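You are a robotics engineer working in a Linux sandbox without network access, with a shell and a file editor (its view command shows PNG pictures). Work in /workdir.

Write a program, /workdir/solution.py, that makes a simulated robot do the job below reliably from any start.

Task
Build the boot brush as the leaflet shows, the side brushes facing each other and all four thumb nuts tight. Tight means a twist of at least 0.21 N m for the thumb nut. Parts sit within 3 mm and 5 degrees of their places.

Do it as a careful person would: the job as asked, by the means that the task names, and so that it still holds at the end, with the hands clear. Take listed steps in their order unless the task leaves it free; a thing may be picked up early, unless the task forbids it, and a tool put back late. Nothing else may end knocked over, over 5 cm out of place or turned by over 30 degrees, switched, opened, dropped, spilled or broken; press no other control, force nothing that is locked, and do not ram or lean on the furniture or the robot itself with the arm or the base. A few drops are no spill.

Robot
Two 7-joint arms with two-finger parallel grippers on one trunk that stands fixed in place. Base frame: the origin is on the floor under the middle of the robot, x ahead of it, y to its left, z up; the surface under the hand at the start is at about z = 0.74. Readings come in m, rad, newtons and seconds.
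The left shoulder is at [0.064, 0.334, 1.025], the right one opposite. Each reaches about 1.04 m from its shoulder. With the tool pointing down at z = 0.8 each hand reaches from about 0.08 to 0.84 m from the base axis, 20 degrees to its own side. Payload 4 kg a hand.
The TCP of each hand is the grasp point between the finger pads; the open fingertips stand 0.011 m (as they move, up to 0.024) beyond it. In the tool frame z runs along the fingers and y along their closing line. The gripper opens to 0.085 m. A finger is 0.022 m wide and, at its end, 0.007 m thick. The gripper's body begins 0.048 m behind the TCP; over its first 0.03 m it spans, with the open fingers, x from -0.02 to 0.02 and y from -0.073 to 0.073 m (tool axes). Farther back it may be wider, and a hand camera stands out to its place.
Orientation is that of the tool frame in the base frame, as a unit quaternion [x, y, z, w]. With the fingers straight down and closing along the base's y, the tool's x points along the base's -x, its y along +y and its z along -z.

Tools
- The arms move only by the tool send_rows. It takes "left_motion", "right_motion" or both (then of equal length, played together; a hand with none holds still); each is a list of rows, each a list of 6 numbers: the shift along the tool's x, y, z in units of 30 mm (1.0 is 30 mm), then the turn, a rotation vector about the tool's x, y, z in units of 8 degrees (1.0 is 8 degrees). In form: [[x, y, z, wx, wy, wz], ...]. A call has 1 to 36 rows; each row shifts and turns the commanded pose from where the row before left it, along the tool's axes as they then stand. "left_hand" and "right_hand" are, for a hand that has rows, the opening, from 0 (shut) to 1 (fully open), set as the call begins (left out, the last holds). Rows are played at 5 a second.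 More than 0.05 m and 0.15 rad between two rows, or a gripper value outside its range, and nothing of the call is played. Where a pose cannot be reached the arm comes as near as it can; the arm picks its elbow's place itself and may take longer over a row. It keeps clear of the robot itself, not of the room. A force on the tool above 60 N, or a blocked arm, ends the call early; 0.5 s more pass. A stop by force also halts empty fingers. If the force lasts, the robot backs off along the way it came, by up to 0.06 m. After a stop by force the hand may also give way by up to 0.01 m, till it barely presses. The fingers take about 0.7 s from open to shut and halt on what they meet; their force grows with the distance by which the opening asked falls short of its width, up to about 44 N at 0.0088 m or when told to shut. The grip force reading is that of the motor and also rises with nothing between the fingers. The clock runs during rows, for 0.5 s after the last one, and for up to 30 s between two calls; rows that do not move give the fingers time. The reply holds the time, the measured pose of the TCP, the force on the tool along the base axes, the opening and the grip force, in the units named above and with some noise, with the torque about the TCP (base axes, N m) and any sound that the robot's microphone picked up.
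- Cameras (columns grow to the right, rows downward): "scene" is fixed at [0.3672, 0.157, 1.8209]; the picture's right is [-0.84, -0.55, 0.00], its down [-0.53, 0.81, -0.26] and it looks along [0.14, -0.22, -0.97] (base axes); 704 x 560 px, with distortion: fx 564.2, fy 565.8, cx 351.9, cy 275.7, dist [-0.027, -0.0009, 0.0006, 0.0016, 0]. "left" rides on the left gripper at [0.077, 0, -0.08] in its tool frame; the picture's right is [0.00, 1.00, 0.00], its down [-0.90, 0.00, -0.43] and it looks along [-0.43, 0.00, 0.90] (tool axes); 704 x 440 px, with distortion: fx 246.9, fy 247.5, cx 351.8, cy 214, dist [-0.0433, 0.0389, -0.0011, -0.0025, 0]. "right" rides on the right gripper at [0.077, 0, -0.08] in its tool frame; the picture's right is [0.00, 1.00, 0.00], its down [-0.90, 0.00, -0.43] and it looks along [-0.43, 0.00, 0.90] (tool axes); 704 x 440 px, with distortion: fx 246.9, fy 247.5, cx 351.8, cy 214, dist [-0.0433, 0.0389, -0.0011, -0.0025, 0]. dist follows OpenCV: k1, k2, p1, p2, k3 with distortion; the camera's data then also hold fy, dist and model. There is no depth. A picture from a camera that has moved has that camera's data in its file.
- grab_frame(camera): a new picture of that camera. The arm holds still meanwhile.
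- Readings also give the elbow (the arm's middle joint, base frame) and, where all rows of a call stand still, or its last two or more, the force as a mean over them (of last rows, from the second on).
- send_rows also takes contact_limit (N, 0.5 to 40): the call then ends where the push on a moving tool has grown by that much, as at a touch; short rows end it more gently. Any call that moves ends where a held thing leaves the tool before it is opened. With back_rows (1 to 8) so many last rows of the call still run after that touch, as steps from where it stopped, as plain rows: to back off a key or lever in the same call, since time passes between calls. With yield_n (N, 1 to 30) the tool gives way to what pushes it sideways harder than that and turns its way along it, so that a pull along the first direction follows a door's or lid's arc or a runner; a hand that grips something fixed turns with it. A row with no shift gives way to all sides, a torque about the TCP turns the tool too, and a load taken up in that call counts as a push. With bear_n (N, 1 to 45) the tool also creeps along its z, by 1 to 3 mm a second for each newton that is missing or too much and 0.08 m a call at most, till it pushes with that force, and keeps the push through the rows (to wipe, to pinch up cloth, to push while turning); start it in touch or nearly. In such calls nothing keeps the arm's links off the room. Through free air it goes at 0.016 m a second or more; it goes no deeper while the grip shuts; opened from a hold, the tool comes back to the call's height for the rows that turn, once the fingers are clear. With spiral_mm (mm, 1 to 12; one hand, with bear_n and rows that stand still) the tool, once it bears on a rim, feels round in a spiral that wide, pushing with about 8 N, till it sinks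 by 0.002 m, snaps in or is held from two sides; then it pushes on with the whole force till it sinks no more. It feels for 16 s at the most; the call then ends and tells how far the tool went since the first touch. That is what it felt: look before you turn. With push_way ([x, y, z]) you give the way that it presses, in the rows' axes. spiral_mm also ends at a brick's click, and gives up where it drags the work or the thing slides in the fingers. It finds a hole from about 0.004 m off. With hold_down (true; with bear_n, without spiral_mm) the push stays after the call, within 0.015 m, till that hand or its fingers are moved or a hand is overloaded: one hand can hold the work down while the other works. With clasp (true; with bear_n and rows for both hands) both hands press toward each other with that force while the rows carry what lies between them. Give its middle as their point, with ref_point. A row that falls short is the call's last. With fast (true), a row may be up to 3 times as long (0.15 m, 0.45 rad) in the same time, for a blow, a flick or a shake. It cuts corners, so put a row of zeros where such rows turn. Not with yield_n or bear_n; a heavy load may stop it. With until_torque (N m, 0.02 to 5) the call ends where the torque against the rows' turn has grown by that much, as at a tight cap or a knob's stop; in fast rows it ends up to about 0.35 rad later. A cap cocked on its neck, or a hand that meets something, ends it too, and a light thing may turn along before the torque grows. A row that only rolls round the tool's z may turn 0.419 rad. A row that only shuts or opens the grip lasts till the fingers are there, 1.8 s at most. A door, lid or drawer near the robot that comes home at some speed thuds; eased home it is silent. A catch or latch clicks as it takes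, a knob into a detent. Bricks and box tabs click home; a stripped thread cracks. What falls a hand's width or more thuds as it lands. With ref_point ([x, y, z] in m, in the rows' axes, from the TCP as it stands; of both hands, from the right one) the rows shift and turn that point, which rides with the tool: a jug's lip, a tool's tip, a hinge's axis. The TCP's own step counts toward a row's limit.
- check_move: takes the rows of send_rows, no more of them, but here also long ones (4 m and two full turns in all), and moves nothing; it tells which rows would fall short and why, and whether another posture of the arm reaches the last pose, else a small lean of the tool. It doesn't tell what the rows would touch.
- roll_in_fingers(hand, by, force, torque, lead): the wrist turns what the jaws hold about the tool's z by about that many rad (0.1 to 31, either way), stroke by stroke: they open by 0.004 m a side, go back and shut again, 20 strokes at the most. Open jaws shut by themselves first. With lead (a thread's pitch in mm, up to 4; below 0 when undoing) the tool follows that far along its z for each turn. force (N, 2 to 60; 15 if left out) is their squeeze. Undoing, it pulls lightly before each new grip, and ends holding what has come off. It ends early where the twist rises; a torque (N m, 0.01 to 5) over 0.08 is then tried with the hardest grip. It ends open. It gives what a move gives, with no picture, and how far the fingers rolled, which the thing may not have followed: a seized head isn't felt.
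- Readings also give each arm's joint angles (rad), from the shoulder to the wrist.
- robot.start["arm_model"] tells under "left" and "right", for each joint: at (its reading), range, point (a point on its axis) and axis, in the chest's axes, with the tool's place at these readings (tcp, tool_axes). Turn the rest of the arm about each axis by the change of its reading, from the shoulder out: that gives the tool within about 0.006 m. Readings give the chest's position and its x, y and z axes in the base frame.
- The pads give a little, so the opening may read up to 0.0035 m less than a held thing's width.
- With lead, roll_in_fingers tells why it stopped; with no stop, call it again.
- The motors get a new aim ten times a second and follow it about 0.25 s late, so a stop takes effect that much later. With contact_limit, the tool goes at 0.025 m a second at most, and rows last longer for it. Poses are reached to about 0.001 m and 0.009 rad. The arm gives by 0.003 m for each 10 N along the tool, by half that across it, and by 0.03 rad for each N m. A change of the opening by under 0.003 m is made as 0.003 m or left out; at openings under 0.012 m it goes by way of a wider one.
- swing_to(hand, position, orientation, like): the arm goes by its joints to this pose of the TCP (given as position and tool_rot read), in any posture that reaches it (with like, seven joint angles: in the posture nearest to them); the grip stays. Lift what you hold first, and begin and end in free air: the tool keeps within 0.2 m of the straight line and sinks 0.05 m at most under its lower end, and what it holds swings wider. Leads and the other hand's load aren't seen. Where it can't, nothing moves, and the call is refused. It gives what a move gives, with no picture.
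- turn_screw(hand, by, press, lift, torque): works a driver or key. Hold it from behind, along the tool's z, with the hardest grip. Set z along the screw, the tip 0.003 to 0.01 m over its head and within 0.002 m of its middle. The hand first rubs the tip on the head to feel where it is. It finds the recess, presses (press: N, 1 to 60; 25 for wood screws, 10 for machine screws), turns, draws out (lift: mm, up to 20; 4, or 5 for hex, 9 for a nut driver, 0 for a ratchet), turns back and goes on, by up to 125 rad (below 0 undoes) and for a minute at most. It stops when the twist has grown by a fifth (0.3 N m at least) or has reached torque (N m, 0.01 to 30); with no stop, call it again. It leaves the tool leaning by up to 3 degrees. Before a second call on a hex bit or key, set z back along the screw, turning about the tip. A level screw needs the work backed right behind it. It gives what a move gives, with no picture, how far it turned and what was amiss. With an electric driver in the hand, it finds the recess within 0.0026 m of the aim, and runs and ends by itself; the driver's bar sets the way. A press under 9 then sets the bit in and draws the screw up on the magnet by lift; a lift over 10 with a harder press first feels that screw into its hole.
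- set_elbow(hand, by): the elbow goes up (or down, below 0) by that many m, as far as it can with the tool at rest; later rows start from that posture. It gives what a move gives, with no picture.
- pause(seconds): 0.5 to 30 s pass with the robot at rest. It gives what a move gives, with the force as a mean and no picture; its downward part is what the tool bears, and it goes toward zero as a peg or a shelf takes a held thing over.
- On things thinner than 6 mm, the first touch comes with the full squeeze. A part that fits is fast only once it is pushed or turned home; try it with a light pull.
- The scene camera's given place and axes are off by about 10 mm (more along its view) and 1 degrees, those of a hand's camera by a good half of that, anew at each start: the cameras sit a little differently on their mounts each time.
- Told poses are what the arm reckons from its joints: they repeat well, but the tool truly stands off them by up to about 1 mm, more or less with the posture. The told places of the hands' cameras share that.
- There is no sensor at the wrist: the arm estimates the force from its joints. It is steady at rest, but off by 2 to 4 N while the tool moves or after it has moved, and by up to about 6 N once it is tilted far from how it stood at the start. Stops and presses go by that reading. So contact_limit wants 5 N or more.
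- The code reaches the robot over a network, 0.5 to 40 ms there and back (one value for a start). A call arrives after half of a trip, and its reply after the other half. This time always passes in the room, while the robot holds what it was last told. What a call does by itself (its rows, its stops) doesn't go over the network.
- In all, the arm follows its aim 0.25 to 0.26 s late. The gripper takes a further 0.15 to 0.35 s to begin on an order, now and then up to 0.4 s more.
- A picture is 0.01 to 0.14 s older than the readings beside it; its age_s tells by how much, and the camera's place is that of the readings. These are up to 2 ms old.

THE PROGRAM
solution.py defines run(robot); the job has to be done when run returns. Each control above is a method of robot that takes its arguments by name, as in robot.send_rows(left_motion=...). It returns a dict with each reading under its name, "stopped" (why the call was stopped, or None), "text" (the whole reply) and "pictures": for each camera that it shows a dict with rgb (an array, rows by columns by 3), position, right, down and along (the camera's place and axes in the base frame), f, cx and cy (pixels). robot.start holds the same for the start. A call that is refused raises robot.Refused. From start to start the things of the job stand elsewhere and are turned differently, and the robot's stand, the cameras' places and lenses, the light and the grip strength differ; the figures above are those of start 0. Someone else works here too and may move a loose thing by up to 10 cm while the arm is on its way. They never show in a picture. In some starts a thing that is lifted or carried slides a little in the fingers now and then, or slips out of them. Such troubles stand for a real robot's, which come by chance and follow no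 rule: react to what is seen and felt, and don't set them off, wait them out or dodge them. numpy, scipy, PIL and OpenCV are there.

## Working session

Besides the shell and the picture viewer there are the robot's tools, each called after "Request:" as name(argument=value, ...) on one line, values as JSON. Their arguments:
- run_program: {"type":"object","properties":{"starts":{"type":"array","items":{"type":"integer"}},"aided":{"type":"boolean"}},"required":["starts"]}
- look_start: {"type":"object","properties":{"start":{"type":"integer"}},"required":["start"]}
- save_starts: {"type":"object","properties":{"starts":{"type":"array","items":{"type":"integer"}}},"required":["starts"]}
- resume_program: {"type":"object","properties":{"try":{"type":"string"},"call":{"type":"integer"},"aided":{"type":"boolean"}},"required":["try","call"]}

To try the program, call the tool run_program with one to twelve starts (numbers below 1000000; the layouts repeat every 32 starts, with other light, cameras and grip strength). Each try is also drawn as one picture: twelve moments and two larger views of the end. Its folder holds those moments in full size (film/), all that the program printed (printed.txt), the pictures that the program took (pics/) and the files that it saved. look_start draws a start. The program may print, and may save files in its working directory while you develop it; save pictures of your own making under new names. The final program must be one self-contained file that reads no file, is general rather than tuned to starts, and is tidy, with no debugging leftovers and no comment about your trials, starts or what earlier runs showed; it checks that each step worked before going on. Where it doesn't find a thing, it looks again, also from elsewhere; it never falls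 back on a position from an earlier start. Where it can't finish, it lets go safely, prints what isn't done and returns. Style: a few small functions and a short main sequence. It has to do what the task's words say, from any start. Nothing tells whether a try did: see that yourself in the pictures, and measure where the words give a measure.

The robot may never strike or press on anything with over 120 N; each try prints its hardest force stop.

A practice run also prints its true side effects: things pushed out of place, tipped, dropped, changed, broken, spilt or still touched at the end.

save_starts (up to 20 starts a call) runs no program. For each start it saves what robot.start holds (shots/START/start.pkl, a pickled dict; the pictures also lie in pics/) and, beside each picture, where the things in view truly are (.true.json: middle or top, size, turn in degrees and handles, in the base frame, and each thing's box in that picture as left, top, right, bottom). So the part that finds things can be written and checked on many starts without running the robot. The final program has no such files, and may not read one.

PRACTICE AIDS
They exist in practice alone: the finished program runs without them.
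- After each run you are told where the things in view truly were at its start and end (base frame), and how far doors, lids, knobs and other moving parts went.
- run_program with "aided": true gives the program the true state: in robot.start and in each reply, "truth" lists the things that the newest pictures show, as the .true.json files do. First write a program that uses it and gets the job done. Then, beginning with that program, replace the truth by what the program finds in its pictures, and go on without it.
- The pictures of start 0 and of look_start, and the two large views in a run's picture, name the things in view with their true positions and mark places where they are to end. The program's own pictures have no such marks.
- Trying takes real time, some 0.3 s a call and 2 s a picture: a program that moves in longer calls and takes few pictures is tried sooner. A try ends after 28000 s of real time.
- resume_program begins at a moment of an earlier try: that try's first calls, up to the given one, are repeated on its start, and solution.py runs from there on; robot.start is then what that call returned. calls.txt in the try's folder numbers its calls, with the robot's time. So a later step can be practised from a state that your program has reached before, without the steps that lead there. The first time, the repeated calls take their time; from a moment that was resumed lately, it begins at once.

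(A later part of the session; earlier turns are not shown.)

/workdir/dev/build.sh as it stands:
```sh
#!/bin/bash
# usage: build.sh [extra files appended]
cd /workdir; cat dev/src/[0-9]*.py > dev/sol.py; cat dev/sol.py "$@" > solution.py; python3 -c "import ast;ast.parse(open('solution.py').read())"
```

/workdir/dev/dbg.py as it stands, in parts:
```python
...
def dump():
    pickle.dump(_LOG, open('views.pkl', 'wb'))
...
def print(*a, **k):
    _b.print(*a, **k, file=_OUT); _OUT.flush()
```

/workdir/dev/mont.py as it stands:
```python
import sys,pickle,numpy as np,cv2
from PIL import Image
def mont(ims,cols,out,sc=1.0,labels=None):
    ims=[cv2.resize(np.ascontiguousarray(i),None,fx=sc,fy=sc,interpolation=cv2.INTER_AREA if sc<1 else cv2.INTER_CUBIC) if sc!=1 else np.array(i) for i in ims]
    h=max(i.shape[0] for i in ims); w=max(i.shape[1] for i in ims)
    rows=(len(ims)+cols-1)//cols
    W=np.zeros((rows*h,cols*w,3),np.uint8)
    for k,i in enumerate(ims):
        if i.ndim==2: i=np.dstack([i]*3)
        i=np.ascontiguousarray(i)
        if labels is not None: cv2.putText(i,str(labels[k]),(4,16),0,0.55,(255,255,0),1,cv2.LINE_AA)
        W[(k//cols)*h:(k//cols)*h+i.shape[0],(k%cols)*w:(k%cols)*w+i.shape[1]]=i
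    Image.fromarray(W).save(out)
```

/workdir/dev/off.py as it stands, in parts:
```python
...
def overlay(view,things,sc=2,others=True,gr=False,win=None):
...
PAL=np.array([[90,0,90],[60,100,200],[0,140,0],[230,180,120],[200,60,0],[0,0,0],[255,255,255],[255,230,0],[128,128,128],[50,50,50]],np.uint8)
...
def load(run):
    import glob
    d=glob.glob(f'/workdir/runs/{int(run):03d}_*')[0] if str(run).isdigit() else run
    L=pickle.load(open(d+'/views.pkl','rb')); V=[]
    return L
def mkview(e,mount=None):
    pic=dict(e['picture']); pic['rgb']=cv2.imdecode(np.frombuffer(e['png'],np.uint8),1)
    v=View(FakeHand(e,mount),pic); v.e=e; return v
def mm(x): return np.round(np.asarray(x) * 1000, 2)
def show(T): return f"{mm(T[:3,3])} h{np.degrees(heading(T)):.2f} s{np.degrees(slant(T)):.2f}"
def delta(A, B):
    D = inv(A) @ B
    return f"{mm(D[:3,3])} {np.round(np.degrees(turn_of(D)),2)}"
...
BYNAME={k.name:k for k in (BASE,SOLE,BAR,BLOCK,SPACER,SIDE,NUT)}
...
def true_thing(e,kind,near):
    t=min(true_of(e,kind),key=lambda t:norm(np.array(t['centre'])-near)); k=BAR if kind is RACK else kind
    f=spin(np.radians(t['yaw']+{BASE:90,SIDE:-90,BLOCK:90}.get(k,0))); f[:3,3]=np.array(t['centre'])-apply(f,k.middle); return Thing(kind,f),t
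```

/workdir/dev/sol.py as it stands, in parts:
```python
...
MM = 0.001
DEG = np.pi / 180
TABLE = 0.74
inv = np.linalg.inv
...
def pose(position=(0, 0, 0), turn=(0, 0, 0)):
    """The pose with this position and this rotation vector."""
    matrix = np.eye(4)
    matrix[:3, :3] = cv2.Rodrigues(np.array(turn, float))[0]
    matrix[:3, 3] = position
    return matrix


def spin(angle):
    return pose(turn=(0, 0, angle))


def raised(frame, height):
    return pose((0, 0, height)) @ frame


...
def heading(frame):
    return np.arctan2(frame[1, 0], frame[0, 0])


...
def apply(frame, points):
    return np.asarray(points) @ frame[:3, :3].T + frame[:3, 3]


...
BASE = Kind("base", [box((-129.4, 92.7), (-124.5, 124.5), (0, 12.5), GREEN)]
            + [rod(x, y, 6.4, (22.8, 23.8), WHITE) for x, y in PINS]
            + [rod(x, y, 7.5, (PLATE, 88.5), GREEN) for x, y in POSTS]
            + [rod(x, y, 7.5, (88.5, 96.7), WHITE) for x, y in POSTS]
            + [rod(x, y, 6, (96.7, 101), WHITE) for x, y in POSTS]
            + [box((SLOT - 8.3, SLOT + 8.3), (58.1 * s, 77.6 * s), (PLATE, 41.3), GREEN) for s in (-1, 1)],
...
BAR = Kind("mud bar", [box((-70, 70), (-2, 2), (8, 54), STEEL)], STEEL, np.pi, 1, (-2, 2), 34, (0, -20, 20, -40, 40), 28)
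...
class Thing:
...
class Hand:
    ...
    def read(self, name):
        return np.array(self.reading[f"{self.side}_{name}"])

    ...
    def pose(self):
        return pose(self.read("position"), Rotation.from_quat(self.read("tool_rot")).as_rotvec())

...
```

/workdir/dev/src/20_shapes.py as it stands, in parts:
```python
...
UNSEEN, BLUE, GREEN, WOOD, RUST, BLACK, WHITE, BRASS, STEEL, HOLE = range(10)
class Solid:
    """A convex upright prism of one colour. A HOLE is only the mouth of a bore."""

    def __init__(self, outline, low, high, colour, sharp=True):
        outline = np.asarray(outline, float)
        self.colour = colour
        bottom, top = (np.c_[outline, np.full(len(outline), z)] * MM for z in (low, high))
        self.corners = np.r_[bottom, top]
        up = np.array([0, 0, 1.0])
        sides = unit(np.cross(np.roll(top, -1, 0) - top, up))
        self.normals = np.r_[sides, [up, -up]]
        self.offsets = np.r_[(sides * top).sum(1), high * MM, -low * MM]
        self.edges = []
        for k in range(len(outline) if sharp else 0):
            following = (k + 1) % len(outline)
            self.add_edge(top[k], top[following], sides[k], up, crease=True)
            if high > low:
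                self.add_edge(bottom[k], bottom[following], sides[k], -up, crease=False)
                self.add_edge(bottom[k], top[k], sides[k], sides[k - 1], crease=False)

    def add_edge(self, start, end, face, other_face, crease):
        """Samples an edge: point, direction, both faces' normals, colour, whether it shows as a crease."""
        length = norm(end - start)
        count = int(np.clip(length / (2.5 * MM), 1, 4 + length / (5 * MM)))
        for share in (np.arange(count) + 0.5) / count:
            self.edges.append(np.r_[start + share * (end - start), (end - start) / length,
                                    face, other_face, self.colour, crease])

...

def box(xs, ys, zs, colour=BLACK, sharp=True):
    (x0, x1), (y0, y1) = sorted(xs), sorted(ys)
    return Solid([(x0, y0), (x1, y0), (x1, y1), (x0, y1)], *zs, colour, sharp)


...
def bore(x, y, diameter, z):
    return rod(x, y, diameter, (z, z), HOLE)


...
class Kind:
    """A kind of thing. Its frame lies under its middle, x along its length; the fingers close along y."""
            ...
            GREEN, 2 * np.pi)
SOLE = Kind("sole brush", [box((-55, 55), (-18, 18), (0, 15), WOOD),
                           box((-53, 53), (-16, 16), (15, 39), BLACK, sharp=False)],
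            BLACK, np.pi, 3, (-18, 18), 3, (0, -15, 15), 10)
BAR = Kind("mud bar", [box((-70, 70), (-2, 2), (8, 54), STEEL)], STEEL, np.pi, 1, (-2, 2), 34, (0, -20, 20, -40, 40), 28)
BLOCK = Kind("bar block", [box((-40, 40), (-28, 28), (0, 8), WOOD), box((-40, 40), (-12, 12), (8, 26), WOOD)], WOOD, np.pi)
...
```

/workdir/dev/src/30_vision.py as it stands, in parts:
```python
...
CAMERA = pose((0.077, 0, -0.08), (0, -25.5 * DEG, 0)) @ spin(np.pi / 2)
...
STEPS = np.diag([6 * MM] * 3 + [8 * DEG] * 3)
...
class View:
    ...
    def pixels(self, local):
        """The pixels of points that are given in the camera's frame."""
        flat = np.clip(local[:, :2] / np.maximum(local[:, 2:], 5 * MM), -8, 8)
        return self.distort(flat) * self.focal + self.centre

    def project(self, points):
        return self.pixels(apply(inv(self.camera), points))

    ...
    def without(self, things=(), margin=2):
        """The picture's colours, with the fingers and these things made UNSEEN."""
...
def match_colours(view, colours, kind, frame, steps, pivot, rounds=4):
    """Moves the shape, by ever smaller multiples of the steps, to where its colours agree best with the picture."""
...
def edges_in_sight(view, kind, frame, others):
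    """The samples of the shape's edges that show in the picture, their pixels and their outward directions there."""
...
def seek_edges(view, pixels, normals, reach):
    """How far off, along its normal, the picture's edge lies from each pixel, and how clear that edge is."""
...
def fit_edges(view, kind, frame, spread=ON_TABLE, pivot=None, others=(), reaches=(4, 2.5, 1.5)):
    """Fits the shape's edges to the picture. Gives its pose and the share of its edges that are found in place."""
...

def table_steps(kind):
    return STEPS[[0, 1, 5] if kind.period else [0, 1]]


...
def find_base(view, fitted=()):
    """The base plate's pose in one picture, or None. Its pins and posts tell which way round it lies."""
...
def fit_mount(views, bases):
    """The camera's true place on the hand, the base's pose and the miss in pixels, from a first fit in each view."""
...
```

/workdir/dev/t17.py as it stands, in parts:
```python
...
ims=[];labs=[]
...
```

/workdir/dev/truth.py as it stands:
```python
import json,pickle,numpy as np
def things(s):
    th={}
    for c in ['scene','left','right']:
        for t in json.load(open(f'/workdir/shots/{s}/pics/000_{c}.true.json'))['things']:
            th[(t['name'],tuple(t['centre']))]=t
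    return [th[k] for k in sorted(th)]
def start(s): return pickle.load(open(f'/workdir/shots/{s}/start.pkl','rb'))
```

View /tmp/a.png

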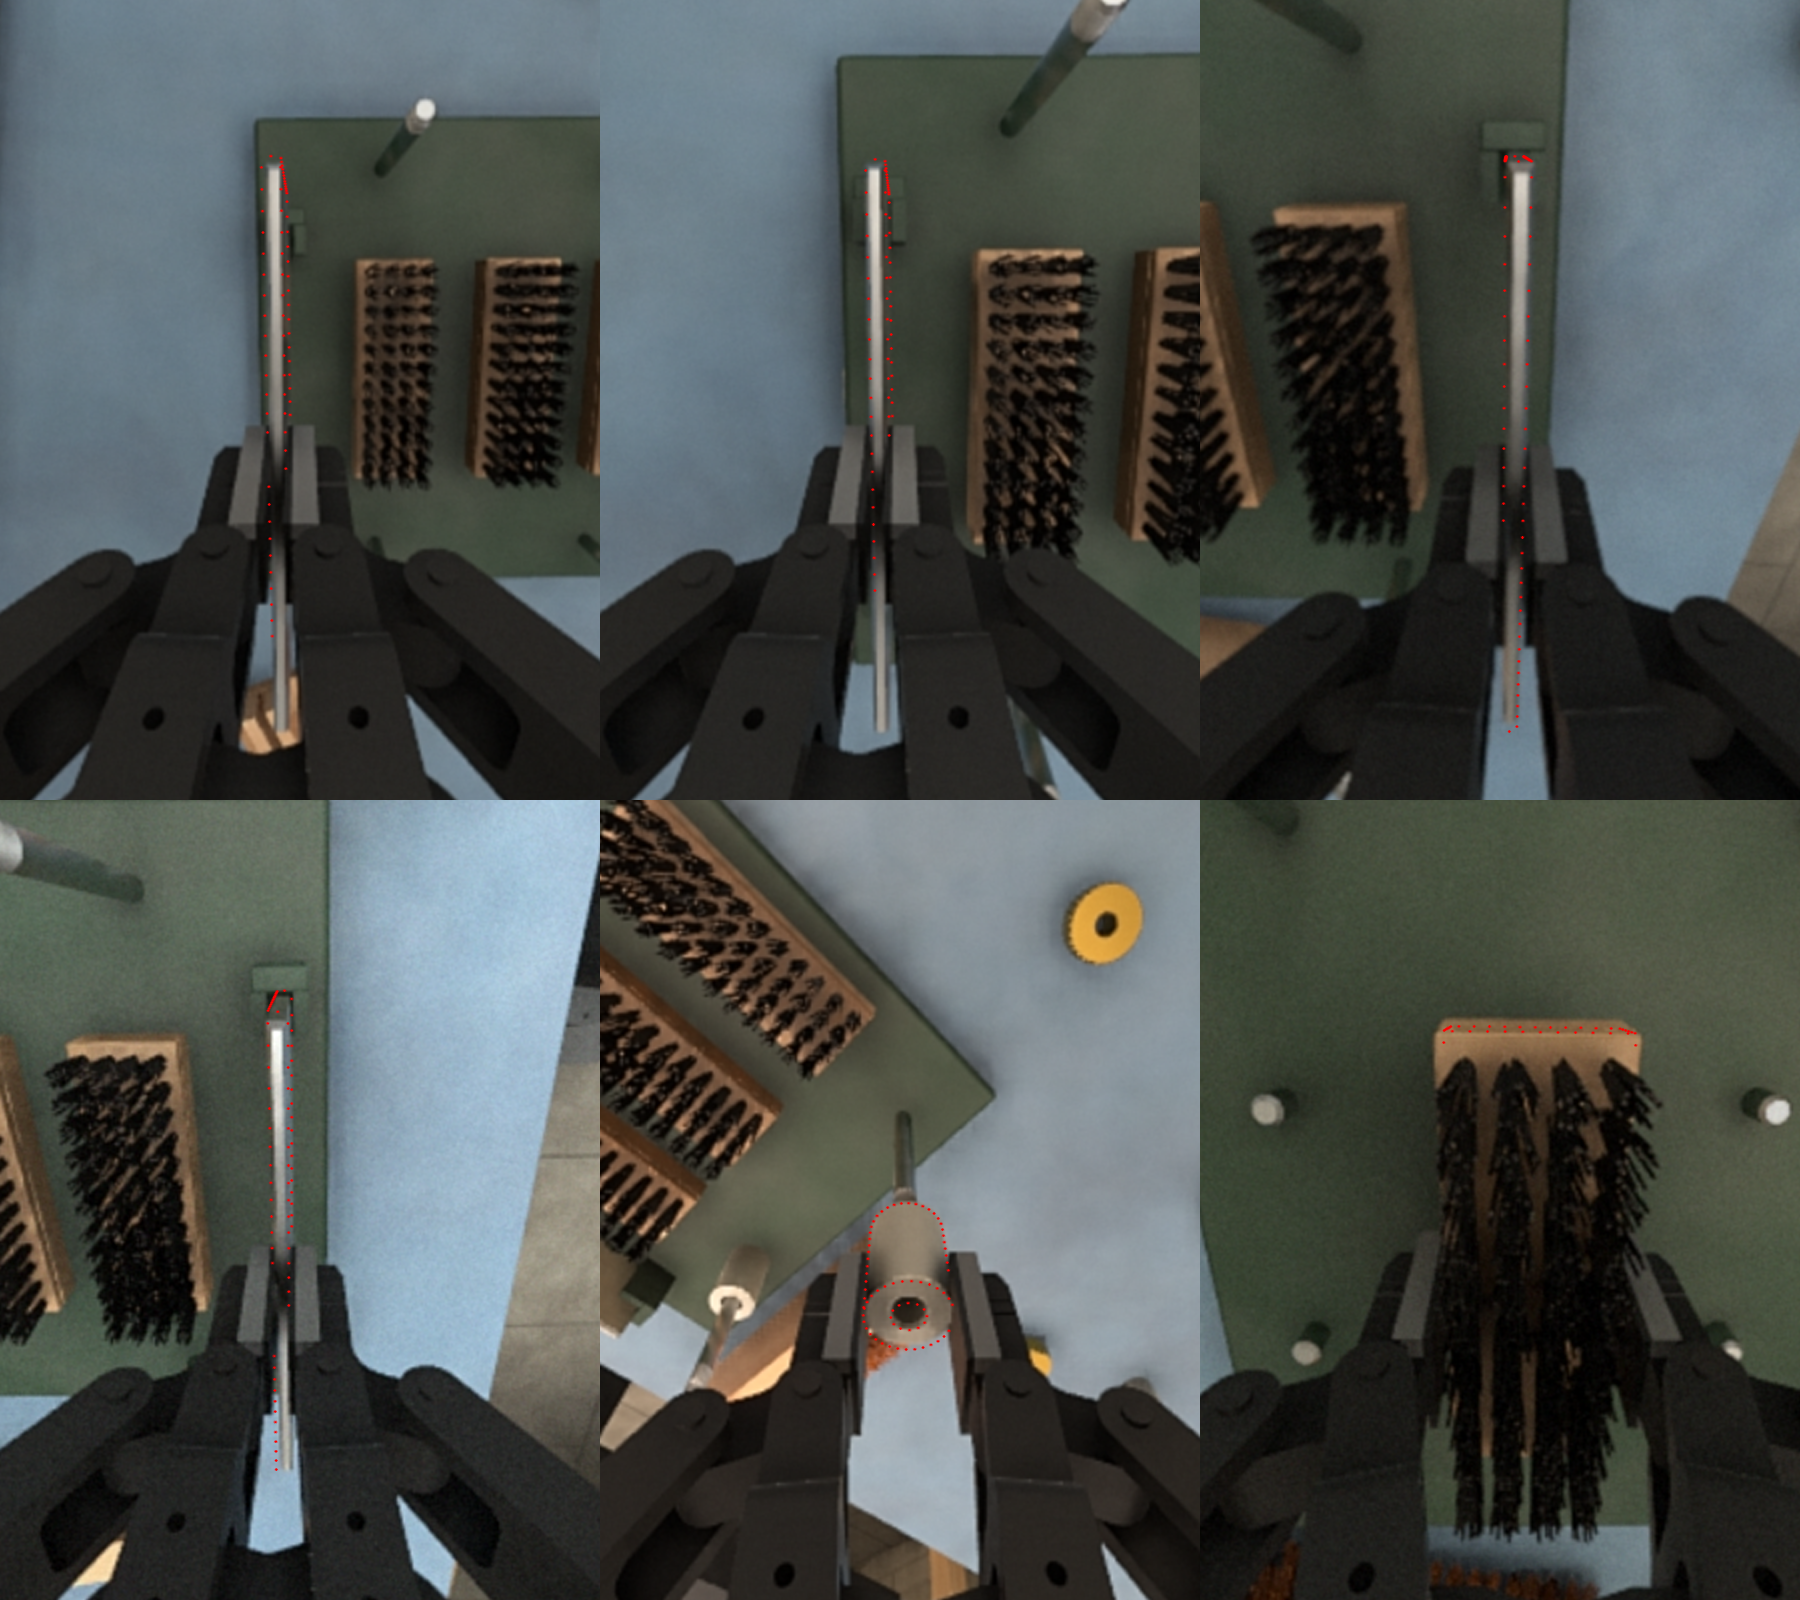

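```bash
cd /workdir/dev; cat > t29.py <<'EOF'
from off import *
L=load('/workdir/runs/021_start209'); V=[mkview(e) for e in L[4:10]]; ims=[]
fe=sol.fit_edges; best=[]
def spy(*a,**k):
    r=fe(*a,**k); best.append(r); return r
sol.fit_edges=spy
F=[]
for v in V:
    best.clear(); f=find_base(v); F.append(f); b=max(best,key=lambda r:r[1]) if best else None
    print(f is not None, b and (show(b[0]),round(b[1],2)))
    ims+= [overlay(v,[Thing(BASE,b[0])] if b else [],sc=1), PAL[v.colours]]
mont(ims,4,'/tmp/a.png',sc=.65)
found=[(v,f) for v,f in zip(V,F) if f is not None]
m,f,miss=fit_mount(*zip(*found)); print(delta(CAMERA,m),show(f),miss)
EOF
python3 t29.py
```

```text
False ('[596.82   3.01 739.  ] h-12.98 s2.99', np.float64(0.24))
False ('[584.93 -22.16 738.82] h-104.25 s2.39', np.float64(0.22))
False ('[592.52  -6.21 736.34] h-12.76 s0.34', np.float64(0.21))
False ('[607.93 -11.08 744.21] h-102.36 s2.05', np.float64(0.26))
False ('[606.39  -0.14 738.12] h167.16 s0.95', np.float64(0.22))
False ('[602.5  -20.6  744.74] h-103.35 s1.29', np.float64(0.39))Traceback (most recent call last):
  File "/workdir/dev/t29.py", line 14, in <module>
    m,f,miss=fit_mount(*zip(*found)); print(delta(CAMERA,m),show(f),miss)
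             ~~~~~~~~~^^^^^^^^^^^^^^
TypeError: fit_mount() missing 2 required positional arguments: 'views' and 'bases'
```

View /tmp/a.png

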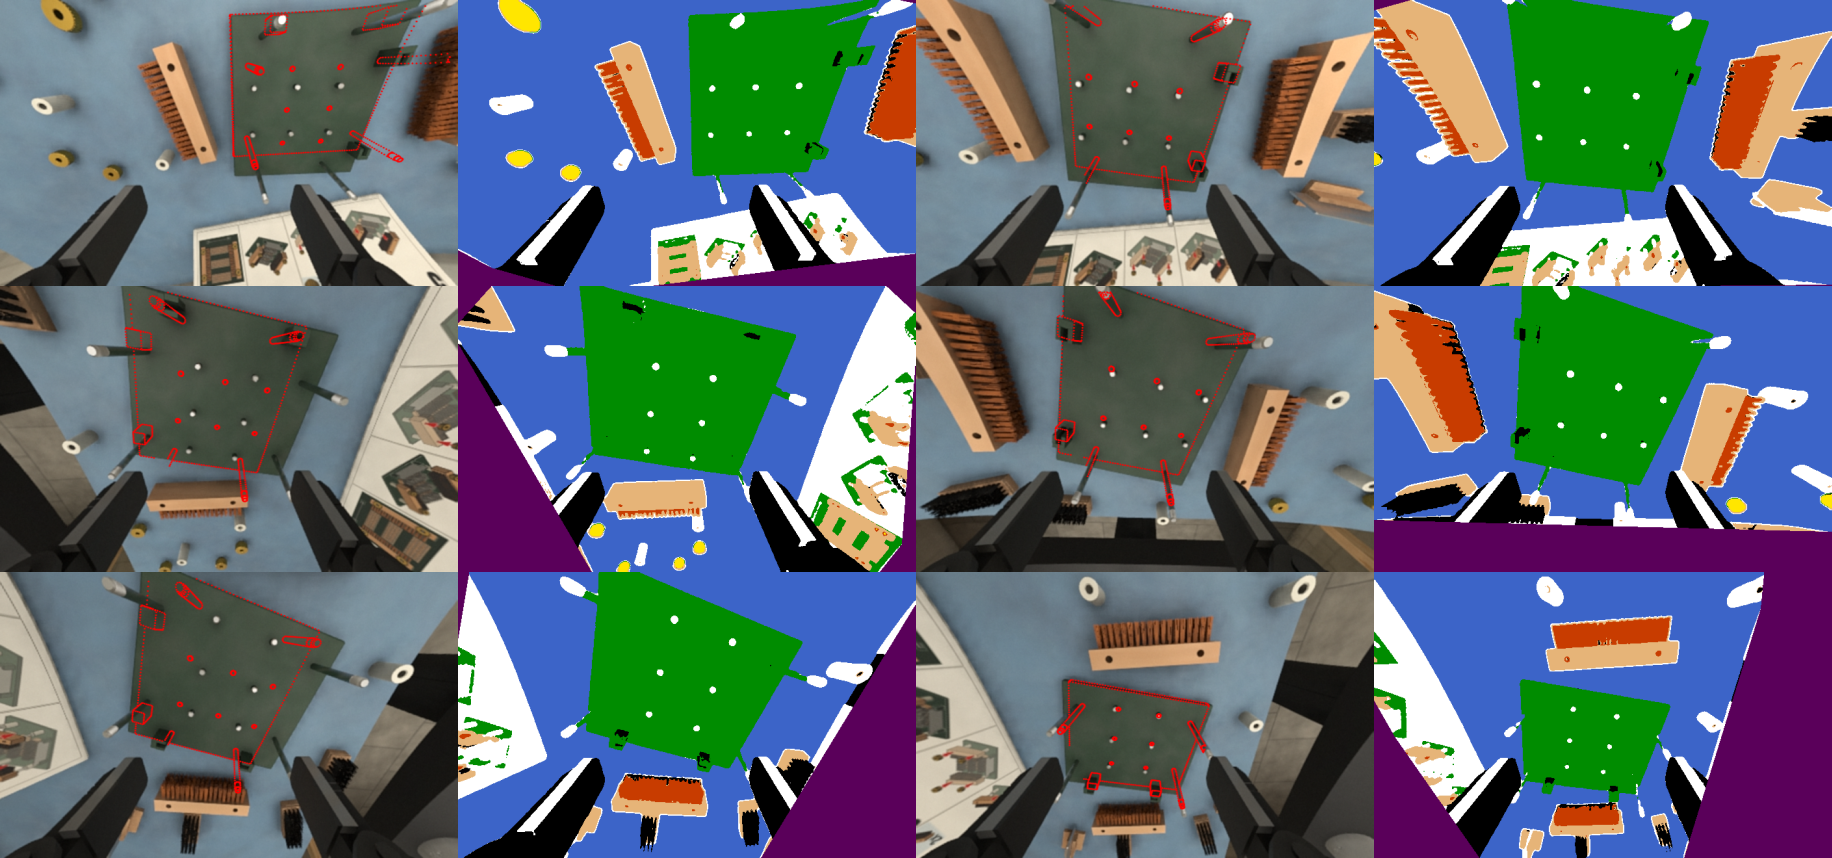

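```bash
cd /workdir/dev; cat > t29.py <<'EOF'
from off import *
L=load('/workdir/runs/021_start209'); V=[mkview(e) for e in L]
for v in V[0:1]+V[3:5]:
    p=v.e['picture']; print(v.hand.side, mm(apply(inv(v.tool),p['position'])),p['f'],p['fy'],p['cx'],p['cy'],p['dist'],p['age_s'])
for v in V[:4]:
    f=find_base(v); print(v.hand.side,f is not None and show(f))
t,_=true_thing(L[5],BASE,np.zeros(3)); t.pose[2,3]=TABLE; print(show(t.pose))
for v in V[4:]:
    c=v.without(margin=12)
    out=[]
    for dz in (0,10,20,30,40):
        f,sc=match_colours(v,c,BASE,raised(t.pose,dz*MM),STEPS[[0,1,5]],t.pose)
        f,e=fit_edges(v,BASE,f,np.array([10*MM,10*MM,6*MM,.7*DEG,.7*DEG,5*DEG]),reaches=(6,4,2.5,1.5)); out.append(f'{sc:.0f} {e:.2f} z{f[2,3]*1000:.0f}')
    print(out)
EOF
python3 t29.py; grep -h calibrate ../runs/021*/log.txt | cut -c1-110
```

```text
left [ 76.09   0.51 -80.32] 246.9 247.5 351.8 214.0 [-0.0433  0.0389 -0.0011 -0.0025  0.    ] 0.045
right [ 77.18  -0.11 -79.96] 246.9 247.5 351.8 214.0 [-0.0433  0.0389 -0.0011 -0.0025  0.    ] 0.033
right [ 76.49  -0.08 -80.17] 246.9 247.5 351.8 214.0 [-0.0433  0.0389 -0.0011 -0.0025  0.    ] 0.046
left [599.32 -23.59 738.42] h-102.72 s0.33
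left [599.3  -23.68 741.32] h-102.92 s0.31
right [602.08 -12.36 760.04] h-103.02 s0.81
right [590.69 -12.46 763.19] h-102.80 s0.76
[596.87 -22.88 740.  ] h-103.00 s0.00
['7081 0.22 z745', '7105 0.71 z761', '6864 0.84 z762', '5921 0.58 z765', '5124 0.26 z781']
['5728 0.23 z738', '5744 0.43 z758', '5734 0.88 z762', '4981 0.43 z766', '4304 0.21 z780']
['5721 0.21 z742', '5757 0.45 z754', '5756 0.87 z762', '4932 0.31 z769', '4281 0.23 z782']
['5588 0.24 z743', '5601 0.48 z756', '5611 0.91 z762', '4859 0.37 z767', '4219 0.23 z782']
['5705 0.19 z742', '5723 0.43 z754', '5709 0.89 z762', '4887 0.33 z766', '4232 0.20 z781']
['4135 0.36 z747', '4163 0.82 z763', '4175 0.81 z763', '3765 0.81 z763', '3301 0.36 z773']
  calibrate [v9 cpu8.2] right [-4.79  0.98  5.34] [-0.05 -0.07  0.02] base [657.42   0.92 740.  ] h-173.91 s0.
  calibrate [v15 cpu8.1] left [-1.98 -3.13  4.72] [ 0.03 -0.35  0.1 ] base [657.72   1.12 740.  ] h-173.85 s0.
  calibrate [v9 cpu8.3] right [ 1.07 -0.86  3.05] [-0.3   0.34  0.03] base [616.79   0.25 740.  ] h0.04 s0.00
  calibrate [v15 cpu8.1] left [ 0.04 -0.12  7.49] [-0.41  0.08 -0.41] base [617.03   0.14 740.  ] h0.04 s0.00
  calibrate [v9 cpu8.2] right [ 1.01 -0.31  5.51] [-0.39 -0.18  0.52] base [629.69 106.94 740.  ] h89.28 s0.00
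  calibrate [v15 cpu8.1] left [ 0.19 -0.45  7.7 ] [-0.43 -0.13  0.28] base [630.13 105.59 740.  ] h89.10 s0.00
  calibrate [v9 cpu9.0] right [  4.48   6.28 -14.12] [ 0.45  0.4  -0.57] base [617.44  48.63 740.  ] h-0.25 s0
  calibrate [v15 cpu8.0] left [3.91 3.14 3.11] [-0.44 -0.07  0.92] base [616.89  49.99 740.  ] h-0.07 s0.00
  calibrate [v9 cpu8.7] right [-3.71 -2.42 -1.79] [-0.11  0.44 -0.25] base [548.01  97.51 740.  ] h-0.26 s0.00
  calibrate [v15 cpu8.4] left [-3.77  2.56 -8.74] [-0.21  0.13 -0.15] base [547.78  97.76 740.  ] h-0.26 s0.00
  calibrate [v9 cpu8.8] right [-2.5   1.73 -5.22] [ 0.06 -0.1   0.19] base [620.48  20.27 740.  ] h-167.43 s0.
  calibrate [v15 cpu7.8] left [ 5.21  2.22 -2.51] [ 0.01 -0.09  0.17] base [620.94  20.83 740.  ] h-167.32 s0.
  calibrate [v9 cpu8.6] right [-0.22  2.05 -6.39] [-0.37  0.36 -0.43] base [586.13 -49.13 740.  ] h7.06 s0.00
  calibrate [v15 cpu8.4] left [-1.63 -1.15  7.68] [ 0.11 -0.85 -0.46] base [586.28 -49.41 740.  ] h7.07 s0.00
  calibrate [v9 cpu8.5] right [-3.    7.27 -8.98] [-0.26  0.19 -0.69] base [567.16 -81.84 740.  ] h72.58 s0.00
  calibrate [v15 cpu8.8] left [ -5.17   1.56 -11.01] [-0.83 -0.34 -0.35] base [568.02 -81.67 740.  ] h72.61 s0
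  calibrate [v9 cpu8.0] right [-1.36 -3.47  2.77] [ 0.54 -0.47  0.46] base [559.27  38.27 740.  ] h91.21 s0.00
  calibrate [v15 cpu8.5] left [-3.53 -1.48 -1.42] [-0.38  0.42  0.75] base [558.77  38.89 740.  ] h91.24 s0.00
  calibrate SETBACK the right camera could not be calibrated
  survey SETBACK the right camera could not be calibrated
Not done: the right camera could not be calibrated.
  calibrate [v9 cpu8.0] right [-2.94  0.89  4.8 ] [ 0.11  0.08 -0.03] base [560.99 -66.81 740.  ] h2.48 s0.00
  calibrate [v15 cpu8.1] left [-6.15  3.41  5.92] [ 0.6  -0.2  -0.34] base [561.84 -66.68 740.  ] h2.70 s0.00
  calibrate [v9 cpu8.2] right [-2.17 -5.47 -2.62] [-0.17  0.07  0.09] base [567.23 100.73 740.  ] h-0.02 s0.00
  calibrate [v15 cpu8.4] left [  4.91  -3.64 -10.41] [ 0.12 -0.19  0.17] base [567.12 101.15 740.  ] h0.26 s0.
```

```bash
cd /workdir/dev; cat > mkset.py <<'EOF'
# collects in-hand and hover views (with truth) from traced runs
from off import *
import re
def collect(pattern):
    hand,hover=[],[]
    for d in sorted(glob.glob(pattern)):
        L=pickle.load(open(d+'/views.pkl','rb')); first=True
        for l in open(d+'/log.txt'):
            if m:=re.match(r'  approach \[v(\d+) .*?\] \w+ (.*?) at \[',l):
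                k=int(m.group(1)); hover+=[(d,j,m.group(2),L[j]) for j in (k-1,k)]; first=True
            if m:=re.match(r'  check_load \[v(\d+) .*?\] (.*?) slid',l):
                k=int(m.group(1)); hand.append((d,k,m.group(2),L[k],first)); first=False
    return hand,hover
if __name__=='__main__':
    hand,hover=collect(sys.argv[1]); pickle.dump(hand,open('/tmp/hand.pkl','wb')); pickle.dump(hover,open('/tmp/hover.pkl','wb')); print(len(hand),len(hover))
EOF
python3 mkset.py '/workdir/runs/021*'; cat > t31.py <<'EOF'
from off import *
H=pickle.load(open('/tmp/hand.pkl','rb')); ims=[]
for name,n in (('mud bar',6),('sole brush',6)):
    for d,k,nm,e,first in [h for h in H if h[2]==name and h[4]][::1 if name=='mud bar' else 5][:n]:
        v=mkview(e); kind=BYNAME[nm]; t,_=true_thing(e,kind,v.tool[:3,3])
        ends=apply(t.pose,np.array([[70,0,54],[-70,0,54]] if kind is BAR else [[55,0,15],[-55,0,15]])*MM); px=v.project(ends); px=px[px[:,1].argsort()]
        ims.append(np.vstack([overlay(v,[],sc=6,win=(p,(150,130) if kind is BAR else (300,130))) for p in px]))
a=np.hstack(ims[:6]); b=np.vstack([np.hstack(ims[6:9]),np.hstack(ims[9:12])])
cv2.imwrite('/tmp/a.png',np.vstack([a,b])[...,::-1])
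EOF
python3 t31.py
```

```text
146 154
```

View /tmp/a.png

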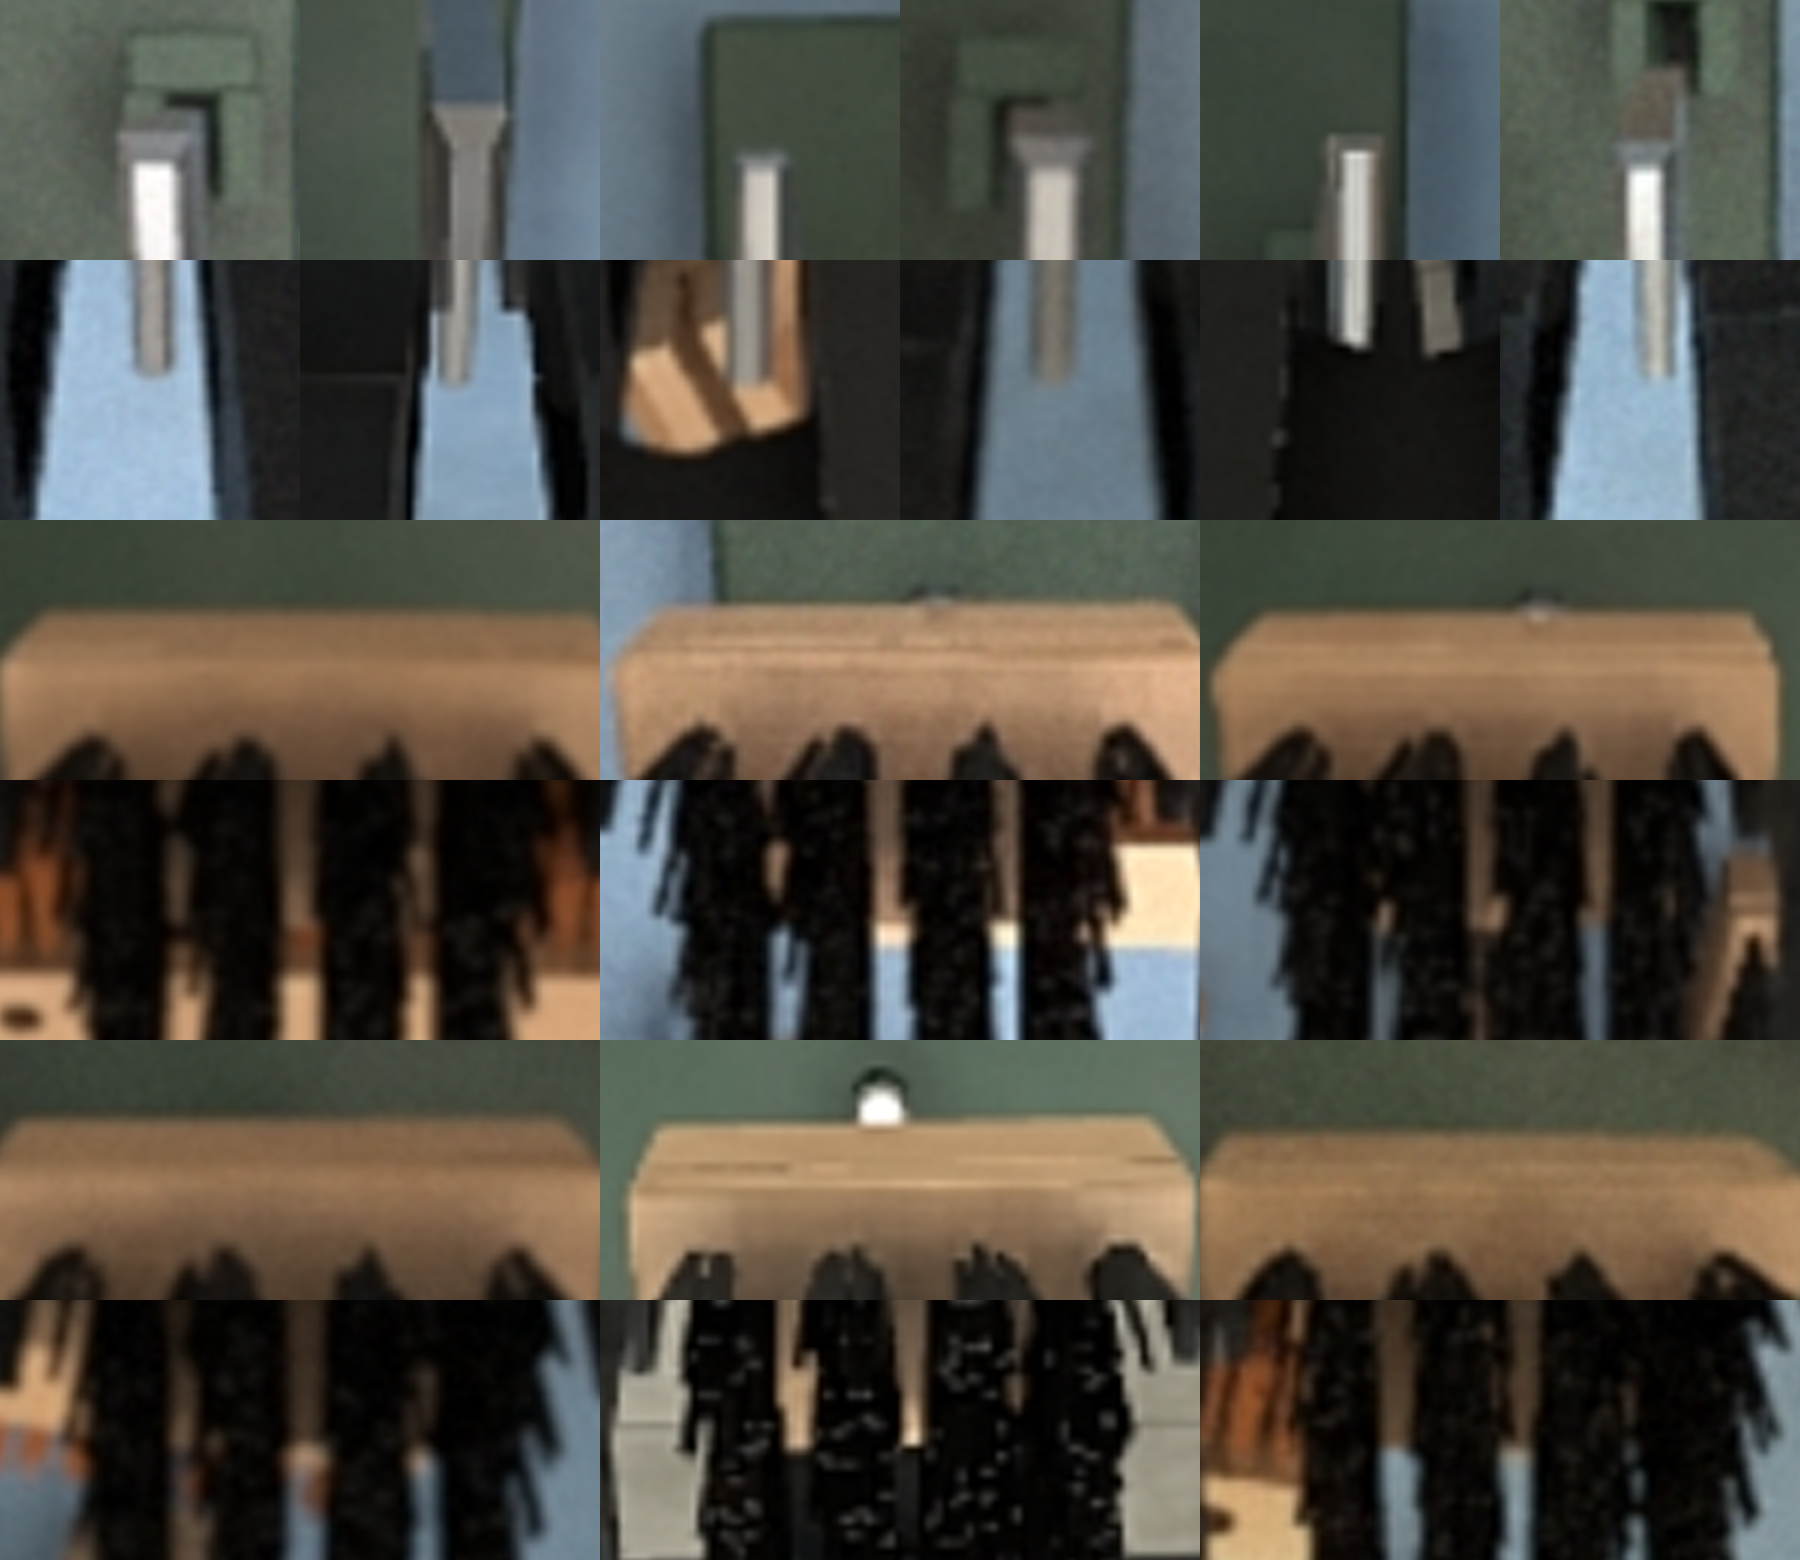

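```bash
cd /workdir/dev; python3 - <<'EOF'
p='src/20_shapes.py'; s=open(p).read()
s=s.replace('''    """A convex upright prism of one colour. A HOLE is only the mouth of a bore."""

    def __init__(self, outline, low, high, colour, sharp=True):''','''    """A convex upright prism of one colour. A HOLE is only the mouth of a bore."""

    def __init__(self, outline, low, high, colour, sharp=True, creased=True):''')
s=s.replace("self.add_edge(top[k], top[following], sides[k], up, crease=True)","self.add_edge(top[k], top[following], sides[k], up, creased)")
s=s.replace('''def box(xs, ys, zs, colour=BLACK, sharp=True):
    (x0, x1), (y0, y1) = sorted(xs), sorted(ys)
    return Solid([(x0, y0), (x1, y0), (x1, y1), (x0, y1)], *zs, colour, sharp)''','''def box(xs, ys, zs, colour=BLACK, sharp=True, creased=True):
    (x0, x1), (y0, y1) = sorted(xs), sorted(ys)
    return Solid([(x0, y0), (x1, y0), (x1, y1), (x0, y1)], *zs, colour, sharp, creased)''')
s=s.replace('''SOLE = Kind("sole brush", [box((-55, 55), (-18, 18), (0, 15), WOOD),
                           box((-53, 53), (-16, 16), (15, 39), BLACK, sharp=False)],''','''SOLE = Kind("sole brush", [box((-55, 55), (-18, 18), (0, 15), WOOD, creased=False)]
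            + [box((-51, 51), (y - 2.9, y + 2.9), (15, 39), BLACK, sharp=False) for y in (-13.2, -4.4, 4.4, 13.2)],''')
s=s.replace('''BAR = Kind("mud bar", [box((-70, 70), (-2, 2), (8, 54), STEEL)], STEEL''','''BAR = Kind("mud bar", [box((-70, 70), (-2, 2), (8, 53), STEEL, creased=False), box((-69.1, 69.1), (-1.1, 1.1), (54, 54), STEEL)],
           STEEL''')
open(p,'w').write(s)
p='src/30_vision.py'; s=open(p).read()
s=s.replace('''def table_steps(kind):''','''def best_shift(view, kind, frame, shifts, others=()):
    """The shape's pose after that one of the shifts which lays most of its edges on the picture's edges."""
    edges, _, normals = edges_in_sight(view, kind, frame, others)

    def cover(shift):
        local = apply(inv(view.camera) @ pose(shift) @ frame, edges[:, :3])
        offsets, clarity = seek_edges(view, view.pixels(local), normals, 1.5)
        return ((clarity * np.exp(-offsets ** 2) - 0.4) / local[:, 2]).sum()

    return pose(max(shifts, key=cover)) @ frame if len(edges) else frame


def table_steps(kind):''')
open(p,'w').write(s)
EOF
bash build.sh; cat > t32.py <<'EOF'
from off import *
from multiprocessing import Pool
H=pickle.load(open('/tmp/hand.pkl','rb'))
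def truth_frame(v,e,kind):
    t,raw=true_thing(e,kind,v.tool[:3,3]); f=t.pose
    yax=v.tool[:3,1]; h=np.arctan2(yax[1],yax[0])-np.pi/2
    if kind.period and np.cos(h-heading(f))<0: h+=np.pi
    g=spin(h); c=np.array(raw['centre'])+(0,0,.0005 if kind is SOLE else 0); g[:3,3]=c-apply(g,kind.middle)
    off=apply(inv(v.tool),apply(g,(0,np.mean(kind.sides)*MM,0.015)))[1]
    return pose(-off*yax)@g,raw
SP=np.array([1.5*MM,0.5*MM,1.5*MM,0.3*DEG,0.3*DEG,0.5*DEG])
def one(i):
    d,k,nm,e,first=H[i]; kind=BYNAME[nm]; v=mkview(e); g,raw=truth_frame(v,e,kind)
    if raw['tilt']>1: return None
    rng=np.random.default_rng(i); out=[]
    for j in range(2):
        p=rng.uniform(-6,6,3)*MM*(1,0,1); f=pose(v.tool[:3,:3]@p)@g; t0=time.time()
        shifts=[v.tool[:3,:3]@(x*MM,0,z*MM) for x,z in product(np.arange(-9,9.1,.6),repeat=2)]
        f=best_shift(v,kind,f,shifts)
        f,ed=fit_edges(v,kind,f,SP,v.tool,reaches=(2,1.5))
        out.append([*((apply(f,kind.middle)-apply(g,kind.middle))@v.tool[:3,:3]*1000)[[0,2]],ed])
    return nm,d[-3:],k,np.array(out),time.time()-t0
if __name__=='__main__':
    R=[r for r in Pool(2).map(one,range(len(H))) if r]
    for nm in ('sole brush','mud bar','spacer','side brush','thumb nut'):
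        A=np.array([r[3] for r in R if r[0]==nm]); print(nm,len(A),'median',np.round(np.median(A,(0,1)),2),'p90 abs',np.round(np.percentile(abs(A),90,(0,1)),2),'min edges',A[...,2].min().round(2),'t',round(np.mean([r[4] for r in R if r[0]==nm]),2))
        for r in R:
            if r[0]==nm and (abs(r[3][:,:2]).max()>2 or nm=='mud bar'): print('   ',r[1],r[2],np.round(r[3],1).tolist())
EOF
OMP_NUM_THREADS=1 OPENBLAS_NUM_THREADS=1 python3 t32.py
```

```text
sole brush 44 median [-0.45  1.02  0.86] p90 abs [1.13 2.76 0.93] min edges 0.66 t 0.24
    201 21 [[-0.7, 2.5, 0.8], [-0.6, 1.2, 0.9]]
    201 25 [[0.1, 1.7, 0.9], [0.0, 2.6, 0.8]]
    203 19 [[-0.5, 4.7, 0.8], [-0.2, 1.7, 0.9]]
    203 20 [[-0.3, 0.7, 0.8], [-0.4, 2.4, 0.8]]
    203 21 [[-0.2, 2.7, 0.9], [-0.2, 2.4, 0.9]]
    203 30 [[-0.3, -0.3, 0.9], [-0.7, 2.4, 0.8]]
    203 34 [[0.2, -1.8, 0.8], [-12.3, 4.3, 0.7]]
    203 38 [[-0.4, 2.1, 0.8], [0.2, -1.5, 0.8]]
    204 18 [[-0.9, 2.3, 0.9], [-0.9, 2.3, 0.9]]
    204 20 [[-0.1, 1.4, 1.0], [-0.5, 4.1, 0.9]]
    204 21 [[-1.3, 3.1, 1.0], [-1.3, 3.3, 1.0]]
    204 31 [[-0.5, 2.6, 0.9], [-0.5, 2.8, 0.9]]
    205 25 [[-0.8, 2.3, 0.8], [-0.6, 1.0, 0.8]]
    206 33 [[0.0, 2.4, 0.8], [0.1, 2.1, 0.8]]
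    207 20 [[0.4, 0.6, 1.0], [0.2, 2.7, 0.9]]
    207 28 [[-0.1, 2.8, 0.9], [-0.1, 3.1, 0.9]]
    208 33 [[-0.9, 0.3, 0.9], [-1.2, 2.2, 0.8]]
    210 22 [[-0.3, 1.9, 0.8], [-0.4, 2.8, 0.9]]
    211 18 [[-0.8, -1.9, 0.8], [-2.8, -4.4, 0.8]]
    211 22 [[-0.6, -2.1, 0.8], [-0.6, -2.0, 0.8]]
mud bar 11 median [-1.64  3.31  0.74] p90 abs [7.89 6.83 0.79] min edges 0.57 t 0.52
    203 41 [[1.4, 3.4, 0.7], [-3.3, 3.3, 0.7]]
    204 35 [[-0.6, -3.1, 0.8], [-0.0, -3.0, 0.8]]
    205 37 [[-12.0, -0.8, 0.8], [-1.9, 3.3, 0.7]]
    206 36 [[-0.9, 0.4, 0.7], [0.3, -0.6, 0.7]]
    206 37 [[1.9, -5.3, 0.6], [-0.4, -4.0, 0.6]]
    207 32 [[-1.6, 2.7, 0.8], [-1.7, 3.5, 0.7]]
    207 33 [[-4.1, 7.0, 0.7], [-3.8, 4.5, 0.7]]
    211 32 [[-2.6, 4.0, 0.8], [-8.3, 4.2, 0.8]]
    211 33 [[-1.5, 2.8, 0.8], [-1.4, 2.4, 0.8]]
    211 34 [[-1.8, 8.0, 0.8], [-2.1, 12.0, 0.7]]
    211 35 [[-10.0, 4.4, 0.7], [0.2, 4.7, 0.8]]
spacer 32 median [-0.67  1.26  0.83] p90 abs [1.96 2.34 0.88] min edges 0.71 t 0.4
    204 42 [[-1.2, 2.4, 0.8], [-1.1, 2.3, 0.8]]
    204 52 [[-1.9, 3.1, 0.8], [-2.0, 3.2, 0.8]]
    204 53 [[-0.9, 1.8, 0.8], [-1.1, 2.0, 0.8]]
    211 64 [[-2.4, 2.5, 0.9], [-2.4, 2.5, 0.9]]
    211 74 [[-1.3, 2.7, 0.8], [-1.1, 2.4, 0.8]]
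    211 122 [[-2.6, 1.1, 0.9], [-2.3, 0.7, 0.9]]
    211 123 [[-2.5, 1.5, 0.9], [-2.7, 1.8, 0.9]]
side brush 16 median [-0.53  0.64  0.96] p90 abs [0.89 1.28 0.99] min edges 0.91 t 0.43
thumb nut 23 median [-0.51  0.85  0.79] p90 abs [1.04 1.54 0.86] min edges 0.68 t 0.37
    204 136 [[-1.0, 2.0, 0.7], [-1.0, 2.0, 0.7]]
```

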